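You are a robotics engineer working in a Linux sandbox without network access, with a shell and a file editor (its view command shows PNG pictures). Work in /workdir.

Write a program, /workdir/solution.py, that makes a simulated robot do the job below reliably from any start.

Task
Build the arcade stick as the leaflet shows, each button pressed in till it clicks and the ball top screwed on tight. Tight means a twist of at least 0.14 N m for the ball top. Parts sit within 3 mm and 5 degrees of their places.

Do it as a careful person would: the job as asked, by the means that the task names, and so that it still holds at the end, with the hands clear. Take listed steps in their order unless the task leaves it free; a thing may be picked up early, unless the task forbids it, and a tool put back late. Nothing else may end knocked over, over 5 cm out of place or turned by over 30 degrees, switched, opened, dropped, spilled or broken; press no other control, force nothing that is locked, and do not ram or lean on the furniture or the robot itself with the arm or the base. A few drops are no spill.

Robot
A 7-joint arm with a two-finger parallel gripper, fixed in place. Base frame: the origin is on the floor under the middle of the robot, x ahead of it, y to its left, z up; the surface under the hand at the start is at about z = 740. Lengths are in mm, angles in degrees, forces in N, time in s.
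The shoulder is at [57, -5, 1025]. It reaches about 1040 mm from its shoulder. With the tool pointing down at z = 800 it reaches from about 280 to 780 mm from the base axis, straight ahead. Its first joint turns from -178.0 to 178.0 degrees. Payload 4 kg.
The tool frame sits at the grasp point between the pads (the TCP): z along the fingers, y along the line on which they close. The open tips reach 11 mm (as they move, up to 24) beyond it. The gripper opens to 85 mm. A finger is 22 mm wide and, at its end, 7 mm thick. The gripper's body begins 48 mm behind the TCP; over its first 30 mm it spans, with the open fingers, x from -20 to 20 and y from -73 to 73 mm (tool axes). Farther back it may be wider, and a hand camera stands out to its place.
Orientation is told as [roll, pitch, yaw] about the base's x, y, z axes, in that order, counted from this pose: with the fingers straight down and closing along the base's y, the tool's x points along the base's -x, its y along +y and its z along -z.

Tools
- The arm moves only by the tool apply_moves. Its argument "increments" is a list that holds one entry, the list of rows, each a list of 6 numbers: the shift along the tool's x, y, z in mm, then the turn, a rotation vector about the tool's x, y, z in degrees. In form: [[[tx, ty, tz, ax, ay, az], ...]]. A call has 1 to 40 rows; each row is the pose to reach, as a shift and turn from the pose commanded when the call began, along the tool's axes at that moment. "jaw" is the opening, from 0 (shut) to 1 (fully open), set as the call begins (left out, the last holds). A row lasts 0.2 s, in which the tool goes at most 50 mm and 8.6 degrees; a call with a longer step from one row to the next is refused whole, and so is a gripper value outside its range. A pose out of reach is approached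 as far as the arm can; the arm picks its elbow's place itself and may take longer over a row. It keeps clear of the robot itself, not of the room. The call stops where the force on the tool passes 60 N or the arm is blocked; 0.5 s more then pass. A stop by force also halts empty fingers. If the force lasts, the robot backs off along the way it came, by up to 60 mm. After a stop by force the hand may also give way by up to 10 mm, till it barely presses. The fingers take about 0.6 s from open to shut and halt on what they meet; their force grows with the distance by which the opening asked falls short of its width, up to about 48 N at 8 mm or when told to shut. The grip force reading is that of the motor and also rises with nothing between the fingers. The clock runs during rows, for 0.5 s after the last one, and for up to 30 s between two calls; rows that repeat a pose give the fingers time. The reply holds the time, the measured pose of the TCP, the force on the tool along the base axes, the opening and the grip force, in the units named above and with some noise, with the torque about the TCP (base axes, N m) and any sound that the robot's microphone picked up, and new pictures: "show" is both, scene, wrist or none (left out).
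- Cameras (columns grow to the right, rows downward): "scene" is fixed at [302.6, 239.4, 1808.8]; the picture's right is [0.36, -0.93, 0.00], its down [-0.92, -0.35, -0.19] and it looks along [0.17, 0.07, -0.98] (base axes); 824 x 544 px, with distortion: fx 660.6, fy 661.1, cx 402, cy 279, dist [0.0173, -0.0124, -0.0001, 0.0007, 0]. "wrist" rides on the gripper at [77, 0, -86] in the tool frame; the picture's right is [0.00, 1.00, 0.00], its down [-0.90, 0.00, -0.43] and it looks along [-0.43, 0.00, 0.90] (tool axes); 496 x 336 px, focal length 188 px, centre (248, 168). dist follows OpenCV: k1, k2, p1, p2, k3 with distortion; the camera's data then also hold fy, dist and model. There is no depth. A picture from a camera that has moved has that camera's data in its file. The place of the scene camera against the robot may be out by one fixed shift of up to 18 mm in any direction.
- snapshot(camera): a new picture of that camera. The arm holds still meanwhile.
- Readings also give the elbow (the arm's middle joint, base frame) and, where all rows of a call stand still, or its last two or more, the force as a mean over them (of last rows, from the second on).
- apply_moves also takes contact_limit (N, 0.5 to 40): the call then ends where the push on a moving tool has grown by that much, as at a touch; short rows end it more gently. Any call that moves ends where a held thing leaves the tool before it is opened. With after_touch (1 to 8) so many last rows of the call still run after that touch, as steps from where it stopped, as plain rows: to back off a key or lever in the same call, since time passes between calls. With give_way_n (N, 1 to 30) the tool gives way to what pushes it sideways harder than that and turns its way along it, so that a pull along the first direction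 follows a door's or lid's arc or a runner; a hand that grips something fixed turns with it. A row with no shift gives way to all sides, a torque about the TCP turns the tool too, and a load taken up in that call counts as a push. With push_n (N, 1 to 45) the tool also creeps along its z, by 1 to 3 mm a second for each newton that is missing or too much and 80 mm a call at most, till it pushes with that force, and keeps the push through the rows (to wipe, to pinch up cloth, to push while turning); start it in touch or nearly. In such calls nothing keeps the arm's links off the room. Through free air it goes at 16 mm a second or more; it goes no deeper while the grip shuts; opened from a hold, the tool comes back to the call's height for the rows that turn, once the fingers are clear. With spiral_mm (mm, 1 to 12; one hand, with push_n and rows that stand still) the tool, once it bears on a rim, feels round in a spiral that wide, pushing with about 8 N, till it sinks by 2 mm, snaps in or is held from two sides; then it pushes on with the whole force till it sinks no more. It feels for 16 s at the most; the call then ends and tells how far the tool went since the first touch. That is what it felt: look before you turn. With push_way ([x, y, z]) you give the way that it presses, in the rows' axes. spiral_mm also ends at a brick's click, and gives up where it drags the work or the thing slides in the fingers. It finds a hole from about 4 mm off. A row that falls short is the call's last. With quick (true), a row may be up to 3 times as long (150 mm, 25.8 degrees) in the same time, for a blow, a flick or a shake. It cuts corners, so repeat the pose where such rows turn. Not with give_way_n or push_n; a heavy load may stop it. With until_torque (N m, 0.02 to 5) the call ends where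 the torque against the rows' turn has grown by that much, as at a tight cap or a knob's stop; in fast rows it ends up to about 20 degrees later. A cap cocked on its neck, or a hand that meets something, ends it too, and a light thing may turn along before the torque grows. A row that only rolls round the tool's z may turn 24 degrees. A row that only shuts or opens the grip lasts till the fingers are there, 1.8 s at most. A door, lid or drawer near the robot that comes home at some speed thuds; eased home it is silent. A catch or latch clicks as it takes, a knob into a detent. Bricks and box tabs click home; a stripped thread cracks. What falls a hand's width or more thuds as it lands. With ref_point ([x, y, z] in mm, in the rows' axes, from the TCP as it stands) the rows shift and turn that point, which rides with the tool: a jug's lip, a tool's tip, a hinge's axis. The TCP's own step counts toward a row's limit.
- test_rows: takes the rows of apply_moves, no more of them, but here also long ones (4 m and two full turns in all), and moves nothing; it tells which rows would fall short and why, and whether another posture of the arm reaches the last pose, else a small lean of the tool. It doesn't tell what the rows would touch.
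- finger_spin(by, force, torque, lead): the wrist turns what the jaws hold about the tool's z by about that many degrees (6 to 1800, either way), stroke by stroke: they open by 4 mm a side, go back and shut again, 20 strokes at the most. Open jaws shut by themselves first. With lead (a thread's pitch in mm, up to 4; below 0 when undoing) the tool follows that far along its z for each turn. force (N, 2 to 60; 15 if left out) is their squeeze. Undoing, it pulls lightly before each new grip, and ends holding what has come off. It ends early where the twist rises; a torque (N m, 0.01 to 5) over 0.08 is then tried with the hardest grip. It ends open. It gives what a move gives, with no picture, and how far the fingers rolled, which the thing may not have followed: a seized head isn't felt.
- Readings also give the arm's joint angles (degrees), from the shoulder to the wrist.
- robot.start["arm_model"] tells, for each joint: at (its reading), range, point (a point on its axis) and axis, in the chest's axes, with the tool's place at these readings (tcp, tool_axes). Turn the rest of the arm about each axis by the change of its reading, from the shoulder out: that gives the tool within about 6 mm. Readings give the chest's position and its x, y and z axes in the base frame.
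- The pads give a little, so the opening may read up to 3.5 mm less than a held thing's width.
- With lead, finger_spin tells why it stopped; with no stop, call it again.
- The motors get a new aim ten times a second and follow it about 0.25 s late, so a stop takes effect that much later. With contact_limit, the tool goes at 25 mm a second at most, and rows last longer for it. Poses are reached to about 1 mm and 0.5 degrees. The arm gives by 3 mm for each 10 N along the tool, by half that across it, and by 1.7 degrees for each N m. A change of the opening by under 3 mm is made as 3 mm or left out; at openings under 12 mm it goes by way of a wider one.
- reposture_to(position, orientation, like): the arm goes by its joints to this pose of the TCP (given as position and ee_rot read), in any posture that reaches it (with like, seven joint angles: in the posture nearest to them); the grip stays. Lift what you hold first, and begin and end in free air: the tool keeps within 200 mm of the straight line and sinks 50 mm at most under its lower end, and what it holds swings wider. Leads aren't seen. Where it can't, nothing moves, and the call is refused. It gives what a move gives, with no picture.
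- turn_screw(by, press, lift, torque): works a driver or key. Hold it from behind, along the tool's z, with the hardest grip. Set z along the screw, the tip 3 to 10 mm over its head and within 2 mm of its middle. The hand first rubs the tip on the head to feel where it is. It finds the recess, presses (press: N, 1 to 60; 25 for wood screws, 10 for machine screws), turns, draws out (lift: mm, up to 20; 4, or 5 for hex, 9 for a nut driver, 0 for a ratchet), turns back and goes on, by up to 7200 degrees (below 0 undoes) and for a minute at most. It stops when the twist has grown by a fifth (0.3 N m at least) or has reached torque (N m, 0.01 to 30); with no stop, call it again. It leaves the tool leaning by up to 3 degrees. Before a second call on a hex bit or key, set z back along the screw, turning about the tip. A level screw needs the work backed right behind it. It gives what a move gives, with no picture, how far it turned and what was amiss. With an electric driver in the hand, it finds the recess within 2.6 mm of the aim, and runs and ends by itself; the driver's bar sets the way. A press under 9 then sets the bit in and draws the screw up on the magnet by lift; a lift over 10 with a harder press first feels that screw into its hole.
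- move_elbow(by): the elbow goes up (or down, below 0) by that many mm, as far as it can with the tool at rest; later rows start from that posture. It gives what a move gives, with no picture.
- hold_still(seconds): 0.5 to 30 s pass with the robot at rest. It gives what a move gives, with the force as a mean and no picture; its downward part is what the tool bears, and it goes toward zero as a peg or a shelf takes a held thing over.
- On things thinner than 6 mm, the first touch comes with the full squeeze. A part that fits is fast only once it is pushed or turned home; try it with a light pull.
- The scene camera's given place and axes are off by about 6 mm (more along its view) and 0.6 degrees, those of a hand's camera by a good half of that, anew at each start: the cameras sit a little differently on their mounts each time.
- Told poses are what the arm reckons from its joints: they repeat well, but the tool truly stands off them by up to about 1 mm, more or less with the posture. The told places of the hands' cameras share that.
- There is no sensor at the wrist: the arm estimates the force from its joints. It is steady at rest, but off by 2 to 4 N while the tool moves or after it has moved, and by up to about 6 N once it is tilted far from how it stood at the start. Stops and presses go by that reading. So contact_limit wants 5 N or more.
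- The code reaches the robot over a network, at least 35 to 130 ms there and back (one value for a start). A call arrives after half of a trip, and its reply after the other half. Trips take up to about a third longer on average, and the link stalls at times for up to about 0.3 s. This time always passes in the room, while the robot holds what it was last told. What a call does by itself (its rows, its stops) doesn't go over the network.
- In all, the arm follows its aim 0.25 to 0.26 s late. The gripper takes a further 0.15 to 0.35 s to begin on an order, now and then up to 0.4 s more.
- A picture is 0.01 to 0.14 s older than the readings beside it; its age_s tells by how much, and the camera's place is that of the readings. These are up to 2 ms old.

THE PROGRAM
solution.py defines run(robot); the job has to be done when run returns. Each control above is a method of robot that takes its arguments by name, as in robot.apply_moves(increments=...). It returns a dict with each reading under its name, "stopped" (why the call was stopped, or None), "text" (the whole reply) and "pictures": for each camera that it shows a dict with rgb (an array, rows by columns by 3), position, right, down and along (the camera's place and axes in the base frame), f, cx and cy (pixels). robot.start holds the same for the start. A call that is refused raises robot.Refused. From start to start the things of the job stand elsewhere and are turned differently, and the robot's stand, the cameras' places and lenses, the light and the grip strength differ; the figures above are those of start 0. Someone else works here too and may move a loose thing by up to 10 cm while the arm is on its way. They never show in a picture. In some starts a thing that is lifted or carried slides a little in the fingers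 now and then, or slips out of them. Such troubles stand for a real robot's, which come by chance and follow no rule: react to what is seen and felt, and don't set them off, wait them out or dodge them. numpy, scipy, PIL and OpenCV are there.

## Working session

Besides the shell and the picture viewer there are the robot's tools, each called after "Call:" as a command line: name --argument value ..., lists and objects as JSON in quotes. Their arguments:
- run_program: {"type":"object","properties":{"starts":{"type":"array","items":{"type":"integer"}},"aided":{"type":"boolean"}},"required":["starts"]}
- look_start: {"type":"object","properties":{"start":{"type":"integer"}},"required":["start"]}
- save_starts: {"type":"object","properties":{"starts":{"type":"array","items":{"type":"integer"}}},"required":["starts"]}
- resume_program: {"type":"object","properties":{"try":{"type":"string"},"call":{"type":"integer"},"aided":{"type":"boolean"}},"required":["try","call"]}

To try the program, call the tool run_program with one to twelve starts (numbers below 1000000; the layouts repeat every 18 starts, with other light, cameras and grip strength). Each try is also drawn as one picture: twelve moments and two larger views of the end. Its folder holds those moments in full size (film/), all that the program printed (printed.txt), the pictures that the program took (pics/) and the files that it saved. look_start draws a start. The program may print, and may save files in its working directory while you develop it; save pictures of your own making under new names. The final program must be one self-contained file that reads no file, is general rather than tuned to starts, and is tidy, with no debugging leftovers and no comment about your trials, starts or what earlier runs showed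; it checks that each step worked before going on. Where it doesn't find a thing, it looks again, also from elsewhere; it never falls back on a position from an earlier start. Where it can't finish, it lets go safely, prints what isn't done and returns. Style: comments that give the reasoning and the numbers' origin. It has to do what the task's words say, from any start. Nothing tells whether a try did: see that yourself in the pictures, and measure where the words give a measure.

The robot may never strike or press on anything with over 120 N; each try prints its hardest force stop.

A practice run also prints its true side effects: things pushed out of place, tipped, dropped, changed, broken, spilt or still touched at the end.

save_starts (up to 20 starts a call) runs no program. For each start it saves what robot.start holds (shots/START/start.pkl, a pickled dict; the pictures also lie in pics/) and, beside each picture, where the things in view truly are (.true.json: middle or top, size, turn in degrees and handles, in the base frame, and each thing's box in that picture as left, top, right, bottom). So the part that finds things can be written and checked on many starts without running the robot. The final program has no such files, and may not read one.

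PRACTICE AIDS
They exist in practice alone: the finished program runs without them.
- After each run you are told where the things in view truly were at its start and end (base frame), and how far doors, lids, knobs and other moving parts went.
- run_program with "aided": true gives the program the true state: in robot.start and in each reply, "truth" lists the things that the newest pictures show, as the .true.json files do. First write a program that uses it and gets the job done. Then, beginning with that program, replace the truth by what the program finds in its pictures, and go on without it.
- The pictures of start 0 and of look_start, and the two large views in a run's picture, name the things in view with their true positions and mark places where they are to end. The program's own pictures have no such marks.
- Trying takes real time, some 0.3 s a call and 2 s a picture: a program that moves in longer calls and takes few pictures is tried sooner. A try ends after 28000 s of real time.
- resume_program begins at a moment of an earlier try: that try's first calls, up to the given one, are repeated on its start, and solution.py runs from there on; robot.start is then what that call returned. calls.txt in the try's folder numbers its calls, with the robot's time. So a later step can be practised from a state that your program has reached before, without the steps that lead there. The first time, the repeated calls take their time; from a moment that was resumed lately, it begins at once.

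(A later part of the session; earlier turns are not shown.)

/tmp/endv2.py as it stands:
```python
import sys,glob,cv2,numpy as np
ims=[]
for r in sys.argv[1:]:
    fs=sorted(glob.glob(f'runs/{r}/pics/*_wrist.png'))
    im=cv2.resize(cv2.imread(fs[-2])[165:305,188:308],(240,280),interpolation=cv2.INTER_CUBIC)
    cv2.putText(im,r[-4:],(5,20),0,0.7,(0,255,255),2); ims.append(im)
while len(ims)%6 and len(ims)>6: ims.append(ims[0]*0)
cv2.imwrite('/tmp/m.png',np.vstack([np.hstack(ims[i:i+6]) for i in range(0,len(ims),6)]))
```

Call:
run_program --starts '[1060,1061,1062,1063,1064,1065,1066,1067,1068,1069,1070,1071]'

```text
start 1060: the program ran to its end; ended at 896 s after 307 calls; force stops 0; side effects: none; picture: runs/054_start1060/film.png
truly, at the start (base frame, mm): arcade stick case middle [446.0, 408.0, 784.0], turned -33.0 degrees; shaft sleeve middle [111.0, 680.0, 753.0], turned 174.0 degrees; dust washer middle [262.0, 686.0, 762.0], turned -56.0 degrees; red button middle [526.0, 194.0, 752.0], turned -13.0 degrees; yellow button middle [572.0, 142.0, 752.0], turned 123.0 degrees; green button middle [626.0, 495.0, 752.0], turned -34.0 degrees; blue button middle [704.0, 227.0, 752.0], turned 129.0 degrees; green button middle [643.0, 92.0, 752.0], turned -32.0 degrees; blue button middle [708.0, 71.0, 752.0], turned 70.0 degrees; red button middle [669.0, 281.0, 752.0], turned 86.0 degrees; yellow button middle [618.0, 192.0, 752.0], turned 103.0 degrees; white button middle [243.0, 544.0, 752.0], turned 32.0 degrees; white button middle [357.0, 723.0, 752.0], turned 23.0 degrees; white button middle [200.0, 604.0, 752.0], turned -50.0 degrees; ball top middle [139.0, 545.0, 757.0], turned -69.0 degrees
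truly, at the end (base frame, mm): arcade stick case middle [445.0, 404.0, 784.0], turned -35.0 degrees; shaft sleeve middle [363.0, 446.0, 805.0], turned 148.0 degrees; dust washer middle [362.0, 446.0, 793.0], turned -69.0 degrees; red button middle [437.0, 414.0, 787.0], turned -22.0 degrees; yellow button middle [511.0, 322.0, 787.0], turned -180.0 degrees; green button middle [507.0, 383.0, 787.0], turned -77.0 degrees; blue button middle [535.0, 357.0, 787.0], turned 84.0 degrees; green button middle [413.0, 379.0, 787.0], turned 9.0 degrees; blue button middle [452.0, 370.0, 787.0], turned 83.0 degrees; red button middle [483.0, 348.0, 787.0], turned 153.0 degrees; yellow button middle [476.0, 405.0, 787.0], turned 103.0 degrees; white button middle [506.0, 449.0, 787.0], turned 5.0 degrees; white button middle [569.0, 406.0, 787.0], turned 28.0 degrees; white button middle [538.0, 427.0, 787.0], turned -131.0 degrees; ball top middle [362.0, 446.0, 836.0], turned -97.0 degrees; leaflet middle [668.0, 703.0, 873.0], turned -57.0 degrees
button 2 (white): the fingers missed the white part
button 10 (red): the part slipped out of the fingers
The arcade stick is built.

start 1061: the program ran to its end; ended at 775 s after 267 calls; force stops 0; side effects: none; picture: runs/054_start1061/film.png
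truly, at the start (base frame, mm): arcade stick case middle [502.0, 389.0, 784.0], turned -45.0 degrees; shaft sleeve middle [157.0, 520.0, 753.0], turned 163.0 degrees; dust washer middle [271.0, 565.0, 762.0], turned -12.0 degrees; red button middle [801.0, 127.0, 752.0], turned 177.0 degrees; yellow button middle [506.0, 191.0, 752.0], turned -148.0 degrees; green button middle [767.0, 196.0, 752.0], turned -172.0 degrees; blue button middle [639.0, 221.0, 752.0], turned -103.0 degrees; green button middle [791.0, 324.0, 752.0], turned -40.0 degrees; blue button middle [688.0, 154.0, 752.0], turned -4.0 degrees; red button middle [770.0, 59.0, 752.0], turned -87.0 degrees; yellow button middle [697.0, 298.0, 752.0], turned 57.0 degrees; white button middle [407.0, 262.0, 752.0], turned -129.0 degrees; white button middle [413.0, 656.0, 752.0], turned 105.0 degrees; white button middle [204.0, 457.0, 752.0], turned -44.0 degrees; ball top middle [193.0, 705.0, 757.0], turned -79.0 degrees
truly, at the end (base frame, mm): arcade stick case middle [502.0, 389.0, 784.0], turned -45.0 degrees; shaft sleeve middle [429.0, 446.0, 805.0], turned 136.0 degrees; dust washer middle [429.0, 446.0, 793.0], turned -28.0 degrees; red button middle [496.0, 400.0, 787.0], turned -142.0 degrees; yellow button middle [532.0, 384.0, 787.0], turned 179.0 degrees; green button middle [467.0, 371.0, 787.0], turned -138.0 degrees; blue button middle [582.0, 326.0, 787.0], turned -145.0 degrees; green button middle [559.0, 357.0, 787.0], turned -79.0 degrees; blue button middle [503.0, 354.0, 787.0], turned -19.0 degrees; red button middle [530.0, 328.0, 787.0], turned 1.0 degrees; yellow button middle [552.0, 297.0, 787.0], turned 166.0 degrees; white button middle [571.0, 422.0, 787.0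], turned -129.0 degrees; white button middle [597.0, 396.0, 787.0], turned 44.0 degrees; white button middle [624.0, 369.0, 787.0], turned -130.0 degrees; ball top middle [428.0, 446.0, 836.0], turned -109.0 degrees; leaflet middle [688.0, 652.0, 873.0], turned -56.0 degrees
The arcade stick is built.

start 1062: the program ran to its end; ended at 803 s after 278 calls; force stops 0; side effects: none; picture: runs/054_start1062/film.png
truly, at the start (base frame, mm): arcade stick case middle [431.0, 389.0, 784.0], turned -45.0 degrees; shaft sleeve middle [300.0, 571.0, 753.0], turned -16.0 degrees; dust washer middle [200.0, 605.0, 762.0], turned -34.0 degrees; red button middle [649.0, 252.0, 752.0], turned -152.0 degrees; yellow button middle [598.0, 150.0, 752.0], turned -161.0 degrees; green button middle [300.0, 298.0, 752.0], turned -178.0 degrees; blue button middle [610.0, 430.0, 752.0], turned -131.0 degrees; green button middle [710.0, 65.0, 752.0], turned 45.0 degrees; blue button middle [562.0, 228.0, 752.0], turned 105.0 degrees; red button middle [662.0, 90.0, 752.0], turned 37.0 degrees; yellow button middle [480.0, 170.0, 752.0], turned -42.0 degrees; white button middle [64.0, 520.0, 752.0], turned -131.0 degrees; white button middle [358.0, 666.0, 752.0], turned -122.0 degrees; white button middle [227.0, 373.0, 752.0], turned -79.0 degrees; ball top middle [267.0, 697.0, 757.0], turned -1.0 degrees; peg block middle [200.0, 605.0, 752.0], turned -34.0 degrees
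truly, at the end (base frame, mm): arcade stick case middle [431.0, 390.0, 784.0], turned -45.0 degrees; dust washer middle [359.0, 446.0, 793.0], turned -59.0 degrees; red button middle [426.0, 401.0, 787.0], turned -122.0 degrees; yellow button middle [482.0, 297.0, 787.0], turned -90.0 degrees; green button middle [489.0, 358.0, 787.0], turned 118.0 degrees; blue button middle [432.0, 355.0, 787.0], turned -147.0 degrees; green button middle [396.0, 371.0, 787.0], turned 85.0 degrees; blue button middle [511.0, 327.0, 787.0], turned 89.0 degrees; red button middle [459.0, 328.0, 787.0], turned 134.0 degrees; yellow button middle [462.0, 385.0, 787.0], turned -109.0 degrees; white button middle [554.0, 369.0, 787.0], turned 127.0 degrees; white button middle [527.0, 396.0, 787.0], turned 164.0 degrees; white button middle [500.0, 423.0, 787.0], turned -107.0 degrees; ball top middle [358.0, 446.0, 836.0], turned -39.0 degrees; leaflet middle [664.0, 680.0, 873.0], turned -47.0 degrees; peg block middle [200.0, 605.0, 752.0], turned -34.0 degrees
button 7 (blue): the fingers missed the blue part
The arcade stick is built.

start 1063: the program ran to its end; ended at 835 s after 297 calls; force stops 0; side effects: none; picture: runs/054_start1063/film.png
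truly, at the start (base frame, mm): arcade stick case middle [431.0, 530.0, 784.0], turned -45.0 degrees; shaft sleeve middle [279.0, 863.0, 753.0], turned 99.0 degrees; dust washer middle [249.0, 799.0, 762.0], turned -42.0 degrees; red button middle [530.0, 641.0, 752.0], turned -122.0 degrees; yellow button middle [281.0, 447.0, 752.0], turned 67.0 degrees; green button middle [643.0, 247.0, 752.0], turned -95.0 degrees; blue button middle [663.0, 384.0, 752.0], turned -124.0 degrees; green button middle [691.0, 294.0, 752.0], turned -126.0 degrees; blue button middle [501.0, 263.0, 752.0], turned 87.0 degrees; red button middle [540.0, 350.0, 752.0], turned -85.0 degrees; yellow button middle [608.0, 417.0, 752.0], turned 4.0 degrees; white button middle [263.0, 655.0, 752.0], turned 40.0 degrees; white button middle [228.0, 612.0, 752.0], turned -154.0 degrees; white button middle [433.0, 792.0, 752.0], turned 94.0 degrees; ball top middle [200.0, 721.0, 757.0], turned 53.0 degrees
truly, at the end (base frame, mm): arcade stick case middle [431.0, 530.0, 784.0], turned -45.0 degrees; shaft sleeve middle [357.0, 586.0, 805.0], turned 140.0 degrees; dust washer middle [357.0, 586.0, 793.0], turned -57.0 degrees; red button middle [426.0, 542.0, 787.0], turned -116.0 degrees; yellow button middle [462.0, 525.0, 787.0], turned 12.0 degrees; green button middle [396.0, 512.0, 787.0], turned -57.0 degrees; blue button middle [511.0, 467.0, 787.0], turned -59.0 degrees; green button middle [489.0, 498.0, 787.0], turned -46.0 degrees; blue button middle [432.0, 496.0, 787.0], turned 58.0 degrees; red button middle [459.0, 469.0, 787.0], turned -168.0 degrees; yellow button middle [482.0, 438.0, 787.0], turned 9.0 degrees; white button middle [500.0, 564.0, 787.0], turned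 -24.0 degrees; white button middle [527.0, 537.0, 787.0], turned -158.0 degrees; white button middle [554.0, 510.0, 787.0], turned 173.0 degrees; ball top middle [358.0, 587.0, 836.0], turned 47.0 degrees; leaflet middle [687.0, 777.0, 873.0], turned -36.0 degrees
button 1 (white): the part slipped out of the fingers
The arcade stick is built.

start 1064: the program ran to its end; ended at 816 s after 277 calls; force stops 0; side effects: none; picture: runs/054_start1064/film.png
truly, at the start (base frame, mm): arcade stick case middle [396.0, 424.0, 784.0], turned -45.0 degrees; shaft sleeve middle [336.0, 680.0, 753.0], turned 63.0 degrees; dust washer middle [224.0, 656.0, 762.0], turned -57.0 degrees; red button middle [590.0, 181.0, 752.0], turned 6.0 degrees; yellow button middle [717.0, 305.0, 752.0], turned -6.0 degrees; green button middle [627.0, 389.0, 752.0], turned 152.0 degrees; blue button middle [499.0, 530.0, 752.0], turned -158.0 degrees; green button middle [520.0, 202.0, 752.0], turned -92.0 degrees; blue button middle [735.0, 234.0, 752.0], turned 69.0 degrees; red button middle [601.0, 321.0, 752.0], turned 8.0 degrees; yellow button middle [494.0, 101.0, 752.0], turned -139.0 degrees; white button middle [342.0, 273.0, 752.0], turned -165.0 degrees; white button middle [291.0, 322.0, 752.0], turned 108.0 degrees; white button middle [66.0, 543.0, 752.0], turned 172.0 degrees; ball top middle [119.0, 730.0, 757.0], turned -35.0 degrees; peg block middle [224.0, 656.0, 752.0], turned -57.0 degrees
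truly, at the end (base frame, mm): arcade stick case middle [408.0, 394.0, 784.0], turned -46.0 degrees; dust washer middle [337.0, 452.0, 793.0], turned -74.0 degrees; red button middle [434.0, 332.0, 787.0], turned 159.0 degrees; yellow button middle [456.0, 301.0, 787.0], turned 57.0 degrees; green button middle [465.0, 361.0, 787.0], turned 102.0 degrees; blue button middle [487.0, 330.0, 787.0], turned -111.0 degrees; green button middle [372.0, 377.0, 787.0], turned -71.0 degrees; blue button middle [408.0, 360.0, 787.0], turned 51.0 degrees; red button middle [403.0, 406.0, 787.0], turned 88.0 degrees; yellow button middle [438.0, 389.0, 787.0], turned -153.0 degrees; white button middle [530.0, 371.0, 787.0], turned 133.0 degrees; white button middle [504.0, 398.0, 787.0], turned 37.0 degrees; white button middle [478.0, 426.0, 787.0], turned 133.0 degrees; ball top middle [336.0, 453.0, 836.0], turned -92.0 degrees; leaflet middle [556.0, 736.0, 873.0], turned -38.0 degrees; peg block middle [224.0, 656.0, 752.0], turned -57.0 degrees
The arcade stick is built.

start 1065: the program ran to its end; ended at 744 s after 253 calls; force stops 0; side effects: none; picture: runs/054_start1065/film.png
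truly, at the start (base frame, mm): arcade stick case middle [499.0, 373.0, 784.0], turned 128.0 degrees; shaft sleeve middle [238.0, 693.0, 753.0], turned 21.0 degrees; dust washer middle [312.0, 601.0, 762.0], turned -40.0 degrees; red button middle [615.0, 207.0, 752.0], turned -107.0 degrees; yellow button middle [687.0, 182.0, 752.0], turned -124.0 degrees; green button middle [594.0, 111.0, 752.0], turned -73.0 degrees; blue button middle [644.0, 70.0, 752.0], turned -3.0 degrees; green button middle [429.0, 201.0, 752.0], turned 112.0 degrees; blue button middle [773.0, 152.0, 752.0], turned 6.0 degrees; red button middle [580.0, 2.0, 752.0], turned -77.0 degrees; yellow button middle [665.0, 253.0, 752.0], turned 88.0 degrees; white button middle [190.0, 604.0, 752.0], turned 37.0 degrees; white button middle [336.0, 277.0, 752.0], turned -34.0 degrees; white button middle [194.0, 529.0, 752.0], turned 58.0 degrees; ball top middle [255.0, 385.0, 757.0], turned -38.0 degrees; peg block middle [312.0, 601.0, 752.0], turned -40.0 degrees
truly, at the end (base frame, mm): arcade stick case middle [499.0, 373.0, 784.0], turned 128.0 degrees; dust washer middle [564.0, 309.0, 793.0], turned -72.0 degrees; red button middle [504.0, 362.0, 787.0], turned -60.0 degrees; yellow button middle [461.0, 471.0, 787.0], turned -66.0 degrees; green button middle [537.0, 387.0, 787.0], turned -48.0 degrees; blue button middle [428.0, 445.0, 787.0], turned 88.0 degrees; green button middle [446.0, 412.0, 787.0], turned -173.0 degrees; blue button middle [503.0, 408.0, 787.0], turned -11.0 degrees; red button middle [479.0, 438.0, 787.0], turned 10.0 degrees; yellow button middle [470.0, 382.0, 787.0], turned 104.0 degrees; white button middle [380.0, 408.0, 787.0], turned 48.0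 degrees; white button middle [427.0, 349.0, 787.0], turned -44.0 degrees; white button middle [404.0, 379.0, 787.0], turned 82.0 degrees; ball top middle [566.0, 308.0, 836.0], turned -69.0 degrees; leaflet middle [743.0, 471.0, 873.0], turned -44.0 degrees; peg block middle [312.0, 601.0, 752.0], turned -40.0 degrees
The arcade stick is built.

start 1066: the program ran to its end; ended at 770 s after 259 calls; force stops 0; side effects: none; picture: runs/054_start1066/film.png
truly, at the start (base frame, mm): arcade stick case middle [502.0, 389.0, 784.0], turned -45.0 degrees; shaft sleeve middle [140.0, 570.0, 753.0], turned 105.0 degrees; dust washer middle [318.0, 615.0, 762.0], turned -45.0 degrees; red button middle [598.0, 187.0, 752.0], turned -36.0 degrees; yellow button middle [668.0, 237.0, 752.0], turned -28.0 degrees; green button middle [819.0, 186.0, 752.0], turned 74.0 degrees; blue button middle [358.0, 328.0, 752.0], turned -163.0 degrees; green button middle [796.0, 125.0, 752.0], turned -147.0 degrees; blue button middle [601.0, 77.0, 752.0], turned 134.0 degrees; red button middle [753.0, 33.0, 752.0], turned -127.0 degrees; yellow button middle [680.0, 136.0, 752.0], turned 8.0 degrees; white button middle [638.0, 483.0, 752.0], turned 45.0 degrees; white button middle [442.0, 624.0, 752.0], turned -81.0 degrees; white button middle [198.0, 593.0, 752.0], turned -144.0 degrees; ball top middle [314.0, 535.0, 757.0], turned -48.0 degrees
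truly, at the end (base frame, mm): arcade stick case middle [501.0, 388.0, 784.0], turned -45.0 degrees; dust washer middle [428.0, 444.0, 793.0], turned -59.0 degrees; red button middle [496.0, 399.0, 787.0], turned 7.0 degrees; yellow button middle [532.0, 382.0, 787.0], turned -48.0 degrees; green button middle [558.0, 355.0, 787.0], turned 44.0 degrees; blue button middle [581.0, 324.0, 787.0], turned 120.0 degrees; green button middle [466.0, 369.0, 787.0], turned -112.0 degrees; blue button middle [502.0, 353.0, 787.0], turned 125.0 degrees; red button middle [528.0, 326.0, 787.0], turned -139.0 degrees; yellow button middle [551.0, 294.0, 787.0], turned 87.0 degrees; white button middle [570.0, 420.0, 787.0], turned 47.0 degrees; white button middle [597.0, 393.0, 787.0], turned -150.0 degrees; white button middle [623.0, 366.0, 787.0], turned 124.0 degrees; ball top middle [428.0, 445.0, 836.0], turned -51.0 degrees; leaflet middle [711.0, 623.0, 873.0], turned -42.0 degrees; peg block middle [318.0, 615.0, 752.0], turned -45.0 degrees
The arcade stick is built.

start 1067: the program ran to its end; ended at 960 s after 343 calls; force stops 0; side effects: none; picture: runs/054_start1067/film.png
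truly, at the start (base frame, mm): arcade stick case middle [409.0, 369.0, 784.0], turned 138.0 degrees; shaft sleeve middle [296.0, 701.0, 753.0], turned 143.0 degrees; dust washer middle [283.0, 651.0, 762.0], turned -45.0 degrees; red button middle [669.0, 199.0, 752.0], turned 134.0 degrees; yellow button middle [616.0, 411.0, 752.0], turned -91.0 degrees; green button middle [538.0, 516.0, 752.0], turned 60.0 degrees; blue button middle [790.0, 363.0, 752.0], turned 160.0 degrees; green button middle [857.0, 192.0, 752.0], turned -80.0 degrees; blue button middle [592.0, 238.0, 752.0], turned 66.0 degrees; red button middle [555.0, 185.0, 752.0], turned 116.0 degrees; yellow button middle [615.0, 158.0, 752.0], turned 153.0 degrees; white button middle [269.0, 825.0, 752.0], turned 126.0 degrees; white button middle [157.0, 640.0, 752.0], turned -60.0 degrees; white button middle [197.0, 583.0, 752.0], turned 166.0 degrees; ball top middle [291.0, 556.0, 757.0], turned -46.0 degrees; peg block middle [283.0, 651.0, 752.0], turned -45.0 degrees
truly, at the end (base frame, mm): arcade stick case middle [409.0, 369.0, 784.0], turned 138.0 degrees; dust washer middle [485.0, 316.0, 793.0], turned -84.0 degrees; red button middle [378.0, 429.0, 787.0], turned 117.0 degrees; yellow button middle [378.0, 372.0, 787.0], turned -113.0 degrees; green button middle [350.0, 397.0, 787.0], turned 123.0 degrees; blue button middle [406.0, 403.0, 787.0], turned 149.0 degrees; green button middle [443.0, 389.0, 787.0], turned -82.0 degrees; blue button middle [325.0, 427.0, 787.0], turned 140.0 degrees; red button middle [415.0, 358.0, 787.0], turned 147.0 degrees; yellow button middle [353.0, 458.0, 787.0], turned -139.0 degrees; white button middle [285.0, 382.0, 787.0], turned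 -162.0 degrees; white button middle [314.0, 357.0, 787.0], turned 171.0 degrees; white button middle [342.0, 332.0, 787.0], turned 131.0 degrees; ball top middle [485.0, 317.0, 836.0], turned -30.0 degrees; peg block middle [283.0, 651.0, 752.0], turned -45.0 degrees
button 2 (white): the part slipped out of the fingers
button 8 (green): the part slipped out of the fingers
The arcade stick is built.

start 1068: the program ran to its end; ended at 710 s after 250 calls; force stops 0; side effects: none; picture: runs/054_start1068/film.png
truly, at the start (base frame, mm): arcade stick case middle [546.0, 337.0, 784.0], turned 31.0 degrees; shaft sleeve middle [171.0, 512.0, 753.0], turned 98.0 degrees; dust washer middle [352.0, 539.0, 762.0], turned -51.0 degrees; red button middle [788.0, 337.0, 752.0], turned -27.0 degrees; yellow button middle [741.0, 195.0, 752.0], turned 128.0 degrees; green button middle [822.0, 220.0, 752.0], turned 70.0 degrees; blue button middle [704.0, 105.0, 752.0], turned -56.0 degrees; green button middle [555.0, 91.0, 752.0], turned 124.0 degrees; blue button middle [773.0, 141.0, 752.0], turned -41.0 degrees; red button middle [625.0, 144.0, 752.0], turned 83.0 degrees; yellow button middle [763.0, 60.0, 752.0], turned 72.0 degrees; white button middle [392.0, 656.0, 752.0], turned -70.0 degrees; white button middle [535.0, 572.0, 752.0], turned -74.0 degrees; white button middle [250.0, 423.0, 752.0], turned 16.0 degrees; ball top middle [196.0, 565.0, 757.0], turned -143.0 degrees
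truly, at the end (base frame, mm): arcade stick case middle [545.0, 337.0, 784.0], turned 31.0 degrees; shaft sleeve middle [472.0, 280.0, 805.0], turned 58.0 degrees; dust washer middle [471.0, 279.0, 793.0], turned -80.0 degrees; red button middle [612.0, 348.0, 787.0], turned 11.0 degrees; yellow button middle [558.0, 365.0, 787.0], turned 149.0 degrees; green button middle [554.0, 298.0, 787.0], turned 131.0 degrees; blue button middle [626.0, 399.0, 787.0], turned -35.0 degrees; green button middle [590.0, 384.0, 787.0], turned 145.0 degrees; blue button middle [579.0, 329.0, 787.0], turned 28.0 degrees; red button middle [533.0, 334.0, 787.0], turned 107.0 degrees; yellow button middle [647.0, 363.0, 787.0], turned 50.0 degrees; white button middle [595.0, 450.0, 787.0], turned -88.0 degrees; white button middle [530.0, 412.0, 787.0], turned -78.0 degrees; white button middle [563.0, 431.0, 787.0], turned -14.0 degrees; ball top middle [472.0, 280.0, 836.0], turned 172.0 degrees; leaflet middle [782.0, 574.0, 873.0], turned -39.0 degrees
The arcade stick is built.

start 1069: the program ran to its end; ended at 811 s after 271 calls; force stops 0; side effects: none; picture: runs/054_start1069/film.png
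truly, at the start (base frame, mm): arcade stick case middle [396.0, 354.0, 784.0], turned -45.0 degrees; shaft sleeve middle [547.0, 393.0, 753.0], turned -120.0 degrees; dust washer middle [244.0, 643.0, 762.0], turned -49.0 degrees; red button middle [630.0, 202.0, 752.0], turned 74.0 degrees; yellow button middle [561.0, 90.0, 752.0], turned -5.0 degrees; green button middle [324.0, 195.0, 752.0], turned 130.0 degrees; blue button middle [457.0, 97.0, 752.0], turned 65.0 degrees; green button middle [220.0, 303.0, 752.0], turned 98.0 degrees; blue button middle [503.0, 186.0, 752.0], turned -137.0 degrees; red button middle [367.0, 146.0, 752.0], turned -29.0 degrees; yellow button middle [652.0, 389.0, 752.0], turned 106.0 degrees; white button middle [168.0, 462.0, 752.0], turned -53.0 degrees; white button middle [102.0, 450.0, 752.0], turned -12.0 degrees; white button middle [467.0, 564.0, 752.0], turned 139.0 degrees; ball top middle [46.0, 535.0, 757.0], turned 134.0 degrees
truly, at the end (base frame, mm): arcade stick case middle [396.0, 352.0, 784.0], turned -45.0 degrees; dust washer middle [322.0, 409.0, 793.0], turned -69.0 degrees; red button middle [423.0, 291.0, 787.0], turned -171.0 degrees; yellow button middle [445.0, 260.0, 787.0], turned 73.0 degrees; green button middle [453.0, 320.0, 787.0], turned 85.0 degrees; blue button middle [396.0, 318.0, 787.0], turned 66.0 degrees; green button middle [360.0, 334.0, 787.0], turned 86.0 degrees; blue button middle [475.0, 289.0, 787.0], turned -147.0 degrees; red button middle [390.0, 364.0, 787.0], turned -10.0 degrees; yellow button middle [426.0, 347.0, 787.0], turned 101.0 degrees; white button middle [491.0, 358.0, 787.0], turned 164.0 degrees; white button middle [518.0, 331.0, 787.0], turned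 -113.0 degrees; white button middle [465.0, 385.0, 787.0], turned 122.0 degrees; ball top middle [323.0, 409.0, 836.0], turned 104.0 degrees; leaflet middle [701.0, 549.0, 873.0], turned -47.0 degrees; peg block middle [244.0, 643.0, 752.0], turned -49.0 degrees
button 2 (white): the fingers missed the white part
The arcade stick is built.

start 1070: the program ran to its end; ended at 785 s after 274 calls; force stops 0; side effects: none; picture: runs/054_start1070/film.png
truly, at the start (base frame, mm): arcade stick case middle [480.0, -80.0, 784.0], turned -90.0 degrees; shaft sleeve middle [596.0, 129.0, 753.0], turned 23.0 degrees; dust washer middle [473.0, 187.0, 762.0], turned -79.0 degrees; red button middle [556.0, -388.0, 752.0], turned -153.0 degrees; yellow button middle [394.0, -386.0, 752.0], turned -160.0 degrees; green button middle [330.0, -417.0, 752.0], turned 160.0 degrees; blue button middle [357.0, -502.0, 752.0], turned 114.0 degrees; green button middle [474.0, -295.0, 752.0], turned -71.0 degrees; blue button middle [482.0, -472.0, 752.0], turned 37.0 degrees; red button middle [624.0, -149.0, 752.0], turned -104.0 degrees; yellow button middle [335.0, -188.0, 752.0], turned 107.0 degrees; white button middle [649.0, -50.0, 752.0], turned -19.0 degrees; white button middle [688.0, 195.0, 752.0], turned -60.0 degrees; white button middle [351.0, 252.0, 752.0], turned 104.0 degrees; ball top middle [325.0, 137.0, 757.0], turned -101.0 degrees
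truly, at the end (base frame, mm): arcade stick case middle [480.0, -80.0, 784.0], turned -90.0 degrees; shaft sleeve middle [468.0, 12.0, 805.0], turned 2.0 degrees; dust washer middle [468.0, 12.0, 793.0], turned -94.0 degrees; red button middle [456.0, -143.0, 787.0], turned 74.0 degrees; yellow button middle [450.0, -181.0, 787.0], turned -77.0 degrees; green button middle [442.0, -68.0, 787.0], turned -156.0 degrees; blue button middle [456.0, -105.0, 787.0], turned 142.0 degrees; green button middle [498.0, -143.0, 787.0], turned -96.0 degrees; blue button middle [492.0, -181.0, 787.0], turned 20.0 degrees; red button middle [484.0, -68.0, 787.0], turned -100.0 degrees; yellow button middle [498.0, -105.0, 787.0], turned 80.0 degrees; white button middle [552.0, -105.0, 787.0], turned -27.0 degrees; white button middle [552.0, -143.0, 787.0], turned -133.0 degrees; white button middle [552.0, -181.0, 787.0], turned 3.0 degrees; ball top middle [468.0, 12.0, 836.0], turned -124.0 degrees; peg block middle [473.0, 187.0, 752.0], turned -79.0 degrees
The arcade stick is built.

start 1071: the program ran to its end; ended at 728 s after 248 calls; force stops 0; side effects: none; picture: runs/054_start1071/film.png
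truly, at the start (base frame, mm): arcade stick case middle [436.0, 380.0, 784.0], turned 53.0 degrees; shaft sleeve middle [208.0, 577.0, 753.0], turned -70.0 degrees; dust washer middle [212.0, 690.0, 762.0], turned -34.0 degrees; red button middle [611.0, 320.0, 752.0], turned 139.0 degrees; yellow button middle [722.0, 241.0, 752.0], turned 62.0 degrees; green button middle [637.0, 57.0, 752.0], turned -115.0 degrees; blue button middle [531.0, 158.0, 752.0], turned -48.0 degrees; green button middle [568.0, 215.0, 752.0], turned -59.0 degrees; blue button middle [473.0, 191.0, 752.0], turned -135.0 degrees; red button middle [644.0, 203.0, 752.0], turned 134.0 degrees; yellow button middle [584.0, 139.0, 752.0], turned 127.0 degrees; white button middle [368.0, 537.0, 752.0], turned -99.0 degrees; white button middle [84.0, 599.0, 752.0], turned 136.0 degrees; white button middle [435.0, 720.0, 752.0], turned 166.0 degrees; ball top middle [66.0, 671.0, 757.0], turned -130.0 degrees
truly, at the end (base frame, mm): arcade stick case middle [437.0, 379.0, 784.0], turned 53.0 degrees; shaft sleeve middle [391.0, 298.0, 805.0], turned -100.0 degrees; dust washer middle [391.0, 298.0, 793.0], turned -63.0 degrees; red button middle [426.0, 372.0, 787.0], turned 164.0 degrees; yellow button middle [521.0, 441.0, 787.0], turned 54.0 degrees; green button middle [460.0, 346.0, 787.0], turned -127.0 degrees; blue button middle [471.0, 384.0, 787.0], turned 46.0 degrees; green button middle [460.0, 440.0, 787.0], turned -36.0 degrees; blue button middle [488.0, 467.0, 787.0], turned -65.0 degrees; red button middle [494.0, 415.0, 787.0], turned 130.0 degrees; yellow button middle [437.0, 410.0, 787.0], turned 160.0 degrees; white button middle [394.0, 442.0, 787.0], turned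 -160.0 degrees; white button middle [440.0, 503.0, 787.0], turned 101.0 degrees; white button middle [417.0, 472.0, 787.0], turned 165.0 degrees; ball top middle [391.0, 298.0, 836.0], turned 178.0 degrees; leaflet middle [728.0, 598.0, 873.0], turned -37.0 degrees
The arcade stick is built.
```

```bash
cd /workdir && md5sum solution.py && wc -l solution.py && ls /tmp/endv2.py && python /tmp/endv2.py 054_start1062 054_start1064 054_start1065 054_start1066 054_start1067 054_start1069; ls -la /tmp/m.png
```

```text
806270845c8fc757f781619efa02afea  solution.py
1953 solution.py
/tmp/endv2.py
-rw-r--r-- 1 agent agent 531998 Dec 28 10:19 /tmp/m.png
```

View /tmp/m.png

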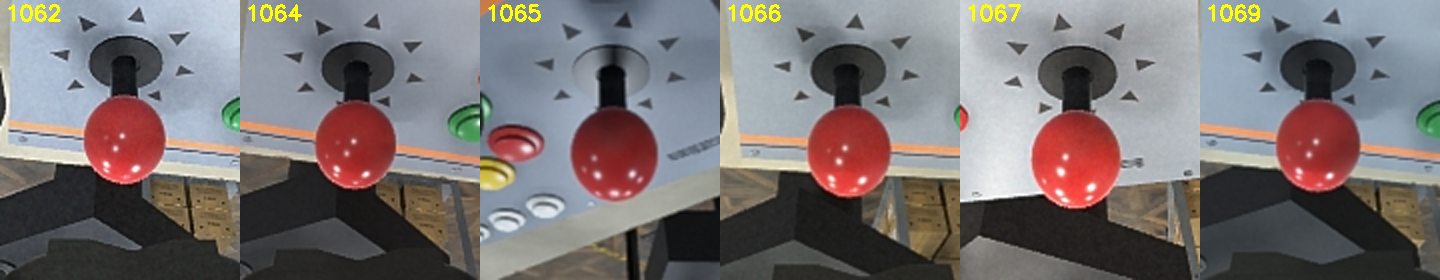

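```bash
cd /workdir && cat /tmp/endv2.py; ls; ls -d */054* 2>/dev/null
```

```text
import sys,glob,cv2,numpy as np
ims=[]
for r in sys.argv[1:]:
    fs=sorted(glob.glob(f'runs/{r}/pics/*_wrist.png'))
    im=cv2.resize(cv2.imread(fs[-2])[165:305,188:308],(240,280),interpolation=cv2.INTER_CUBIC)
    cv2.putText(im,r[-4:],(5,20),0,0.7,(0,255,255),2); ims.append(im)
while len(ims)%6 and len(ims)>6: ims.append(ims[0]*0)
cv2.imwrite('/tmp/m.png',np.vstack([np.hstack(ims[i:i+6]) for i in range(0,len(ims),6)]))
dev
pics
py
runs
shots
solution.py
src
start0
runs/054_start1060
runs/054_start1061
runs/054_start1062
runs/054_start1063
runs/054_start1064
runs/054_start1065
runs/054_start1066
runs/054_start1067
runs/054_start1068
runs/054_start1069
runs/054_start1070
runs/054_start1071
```

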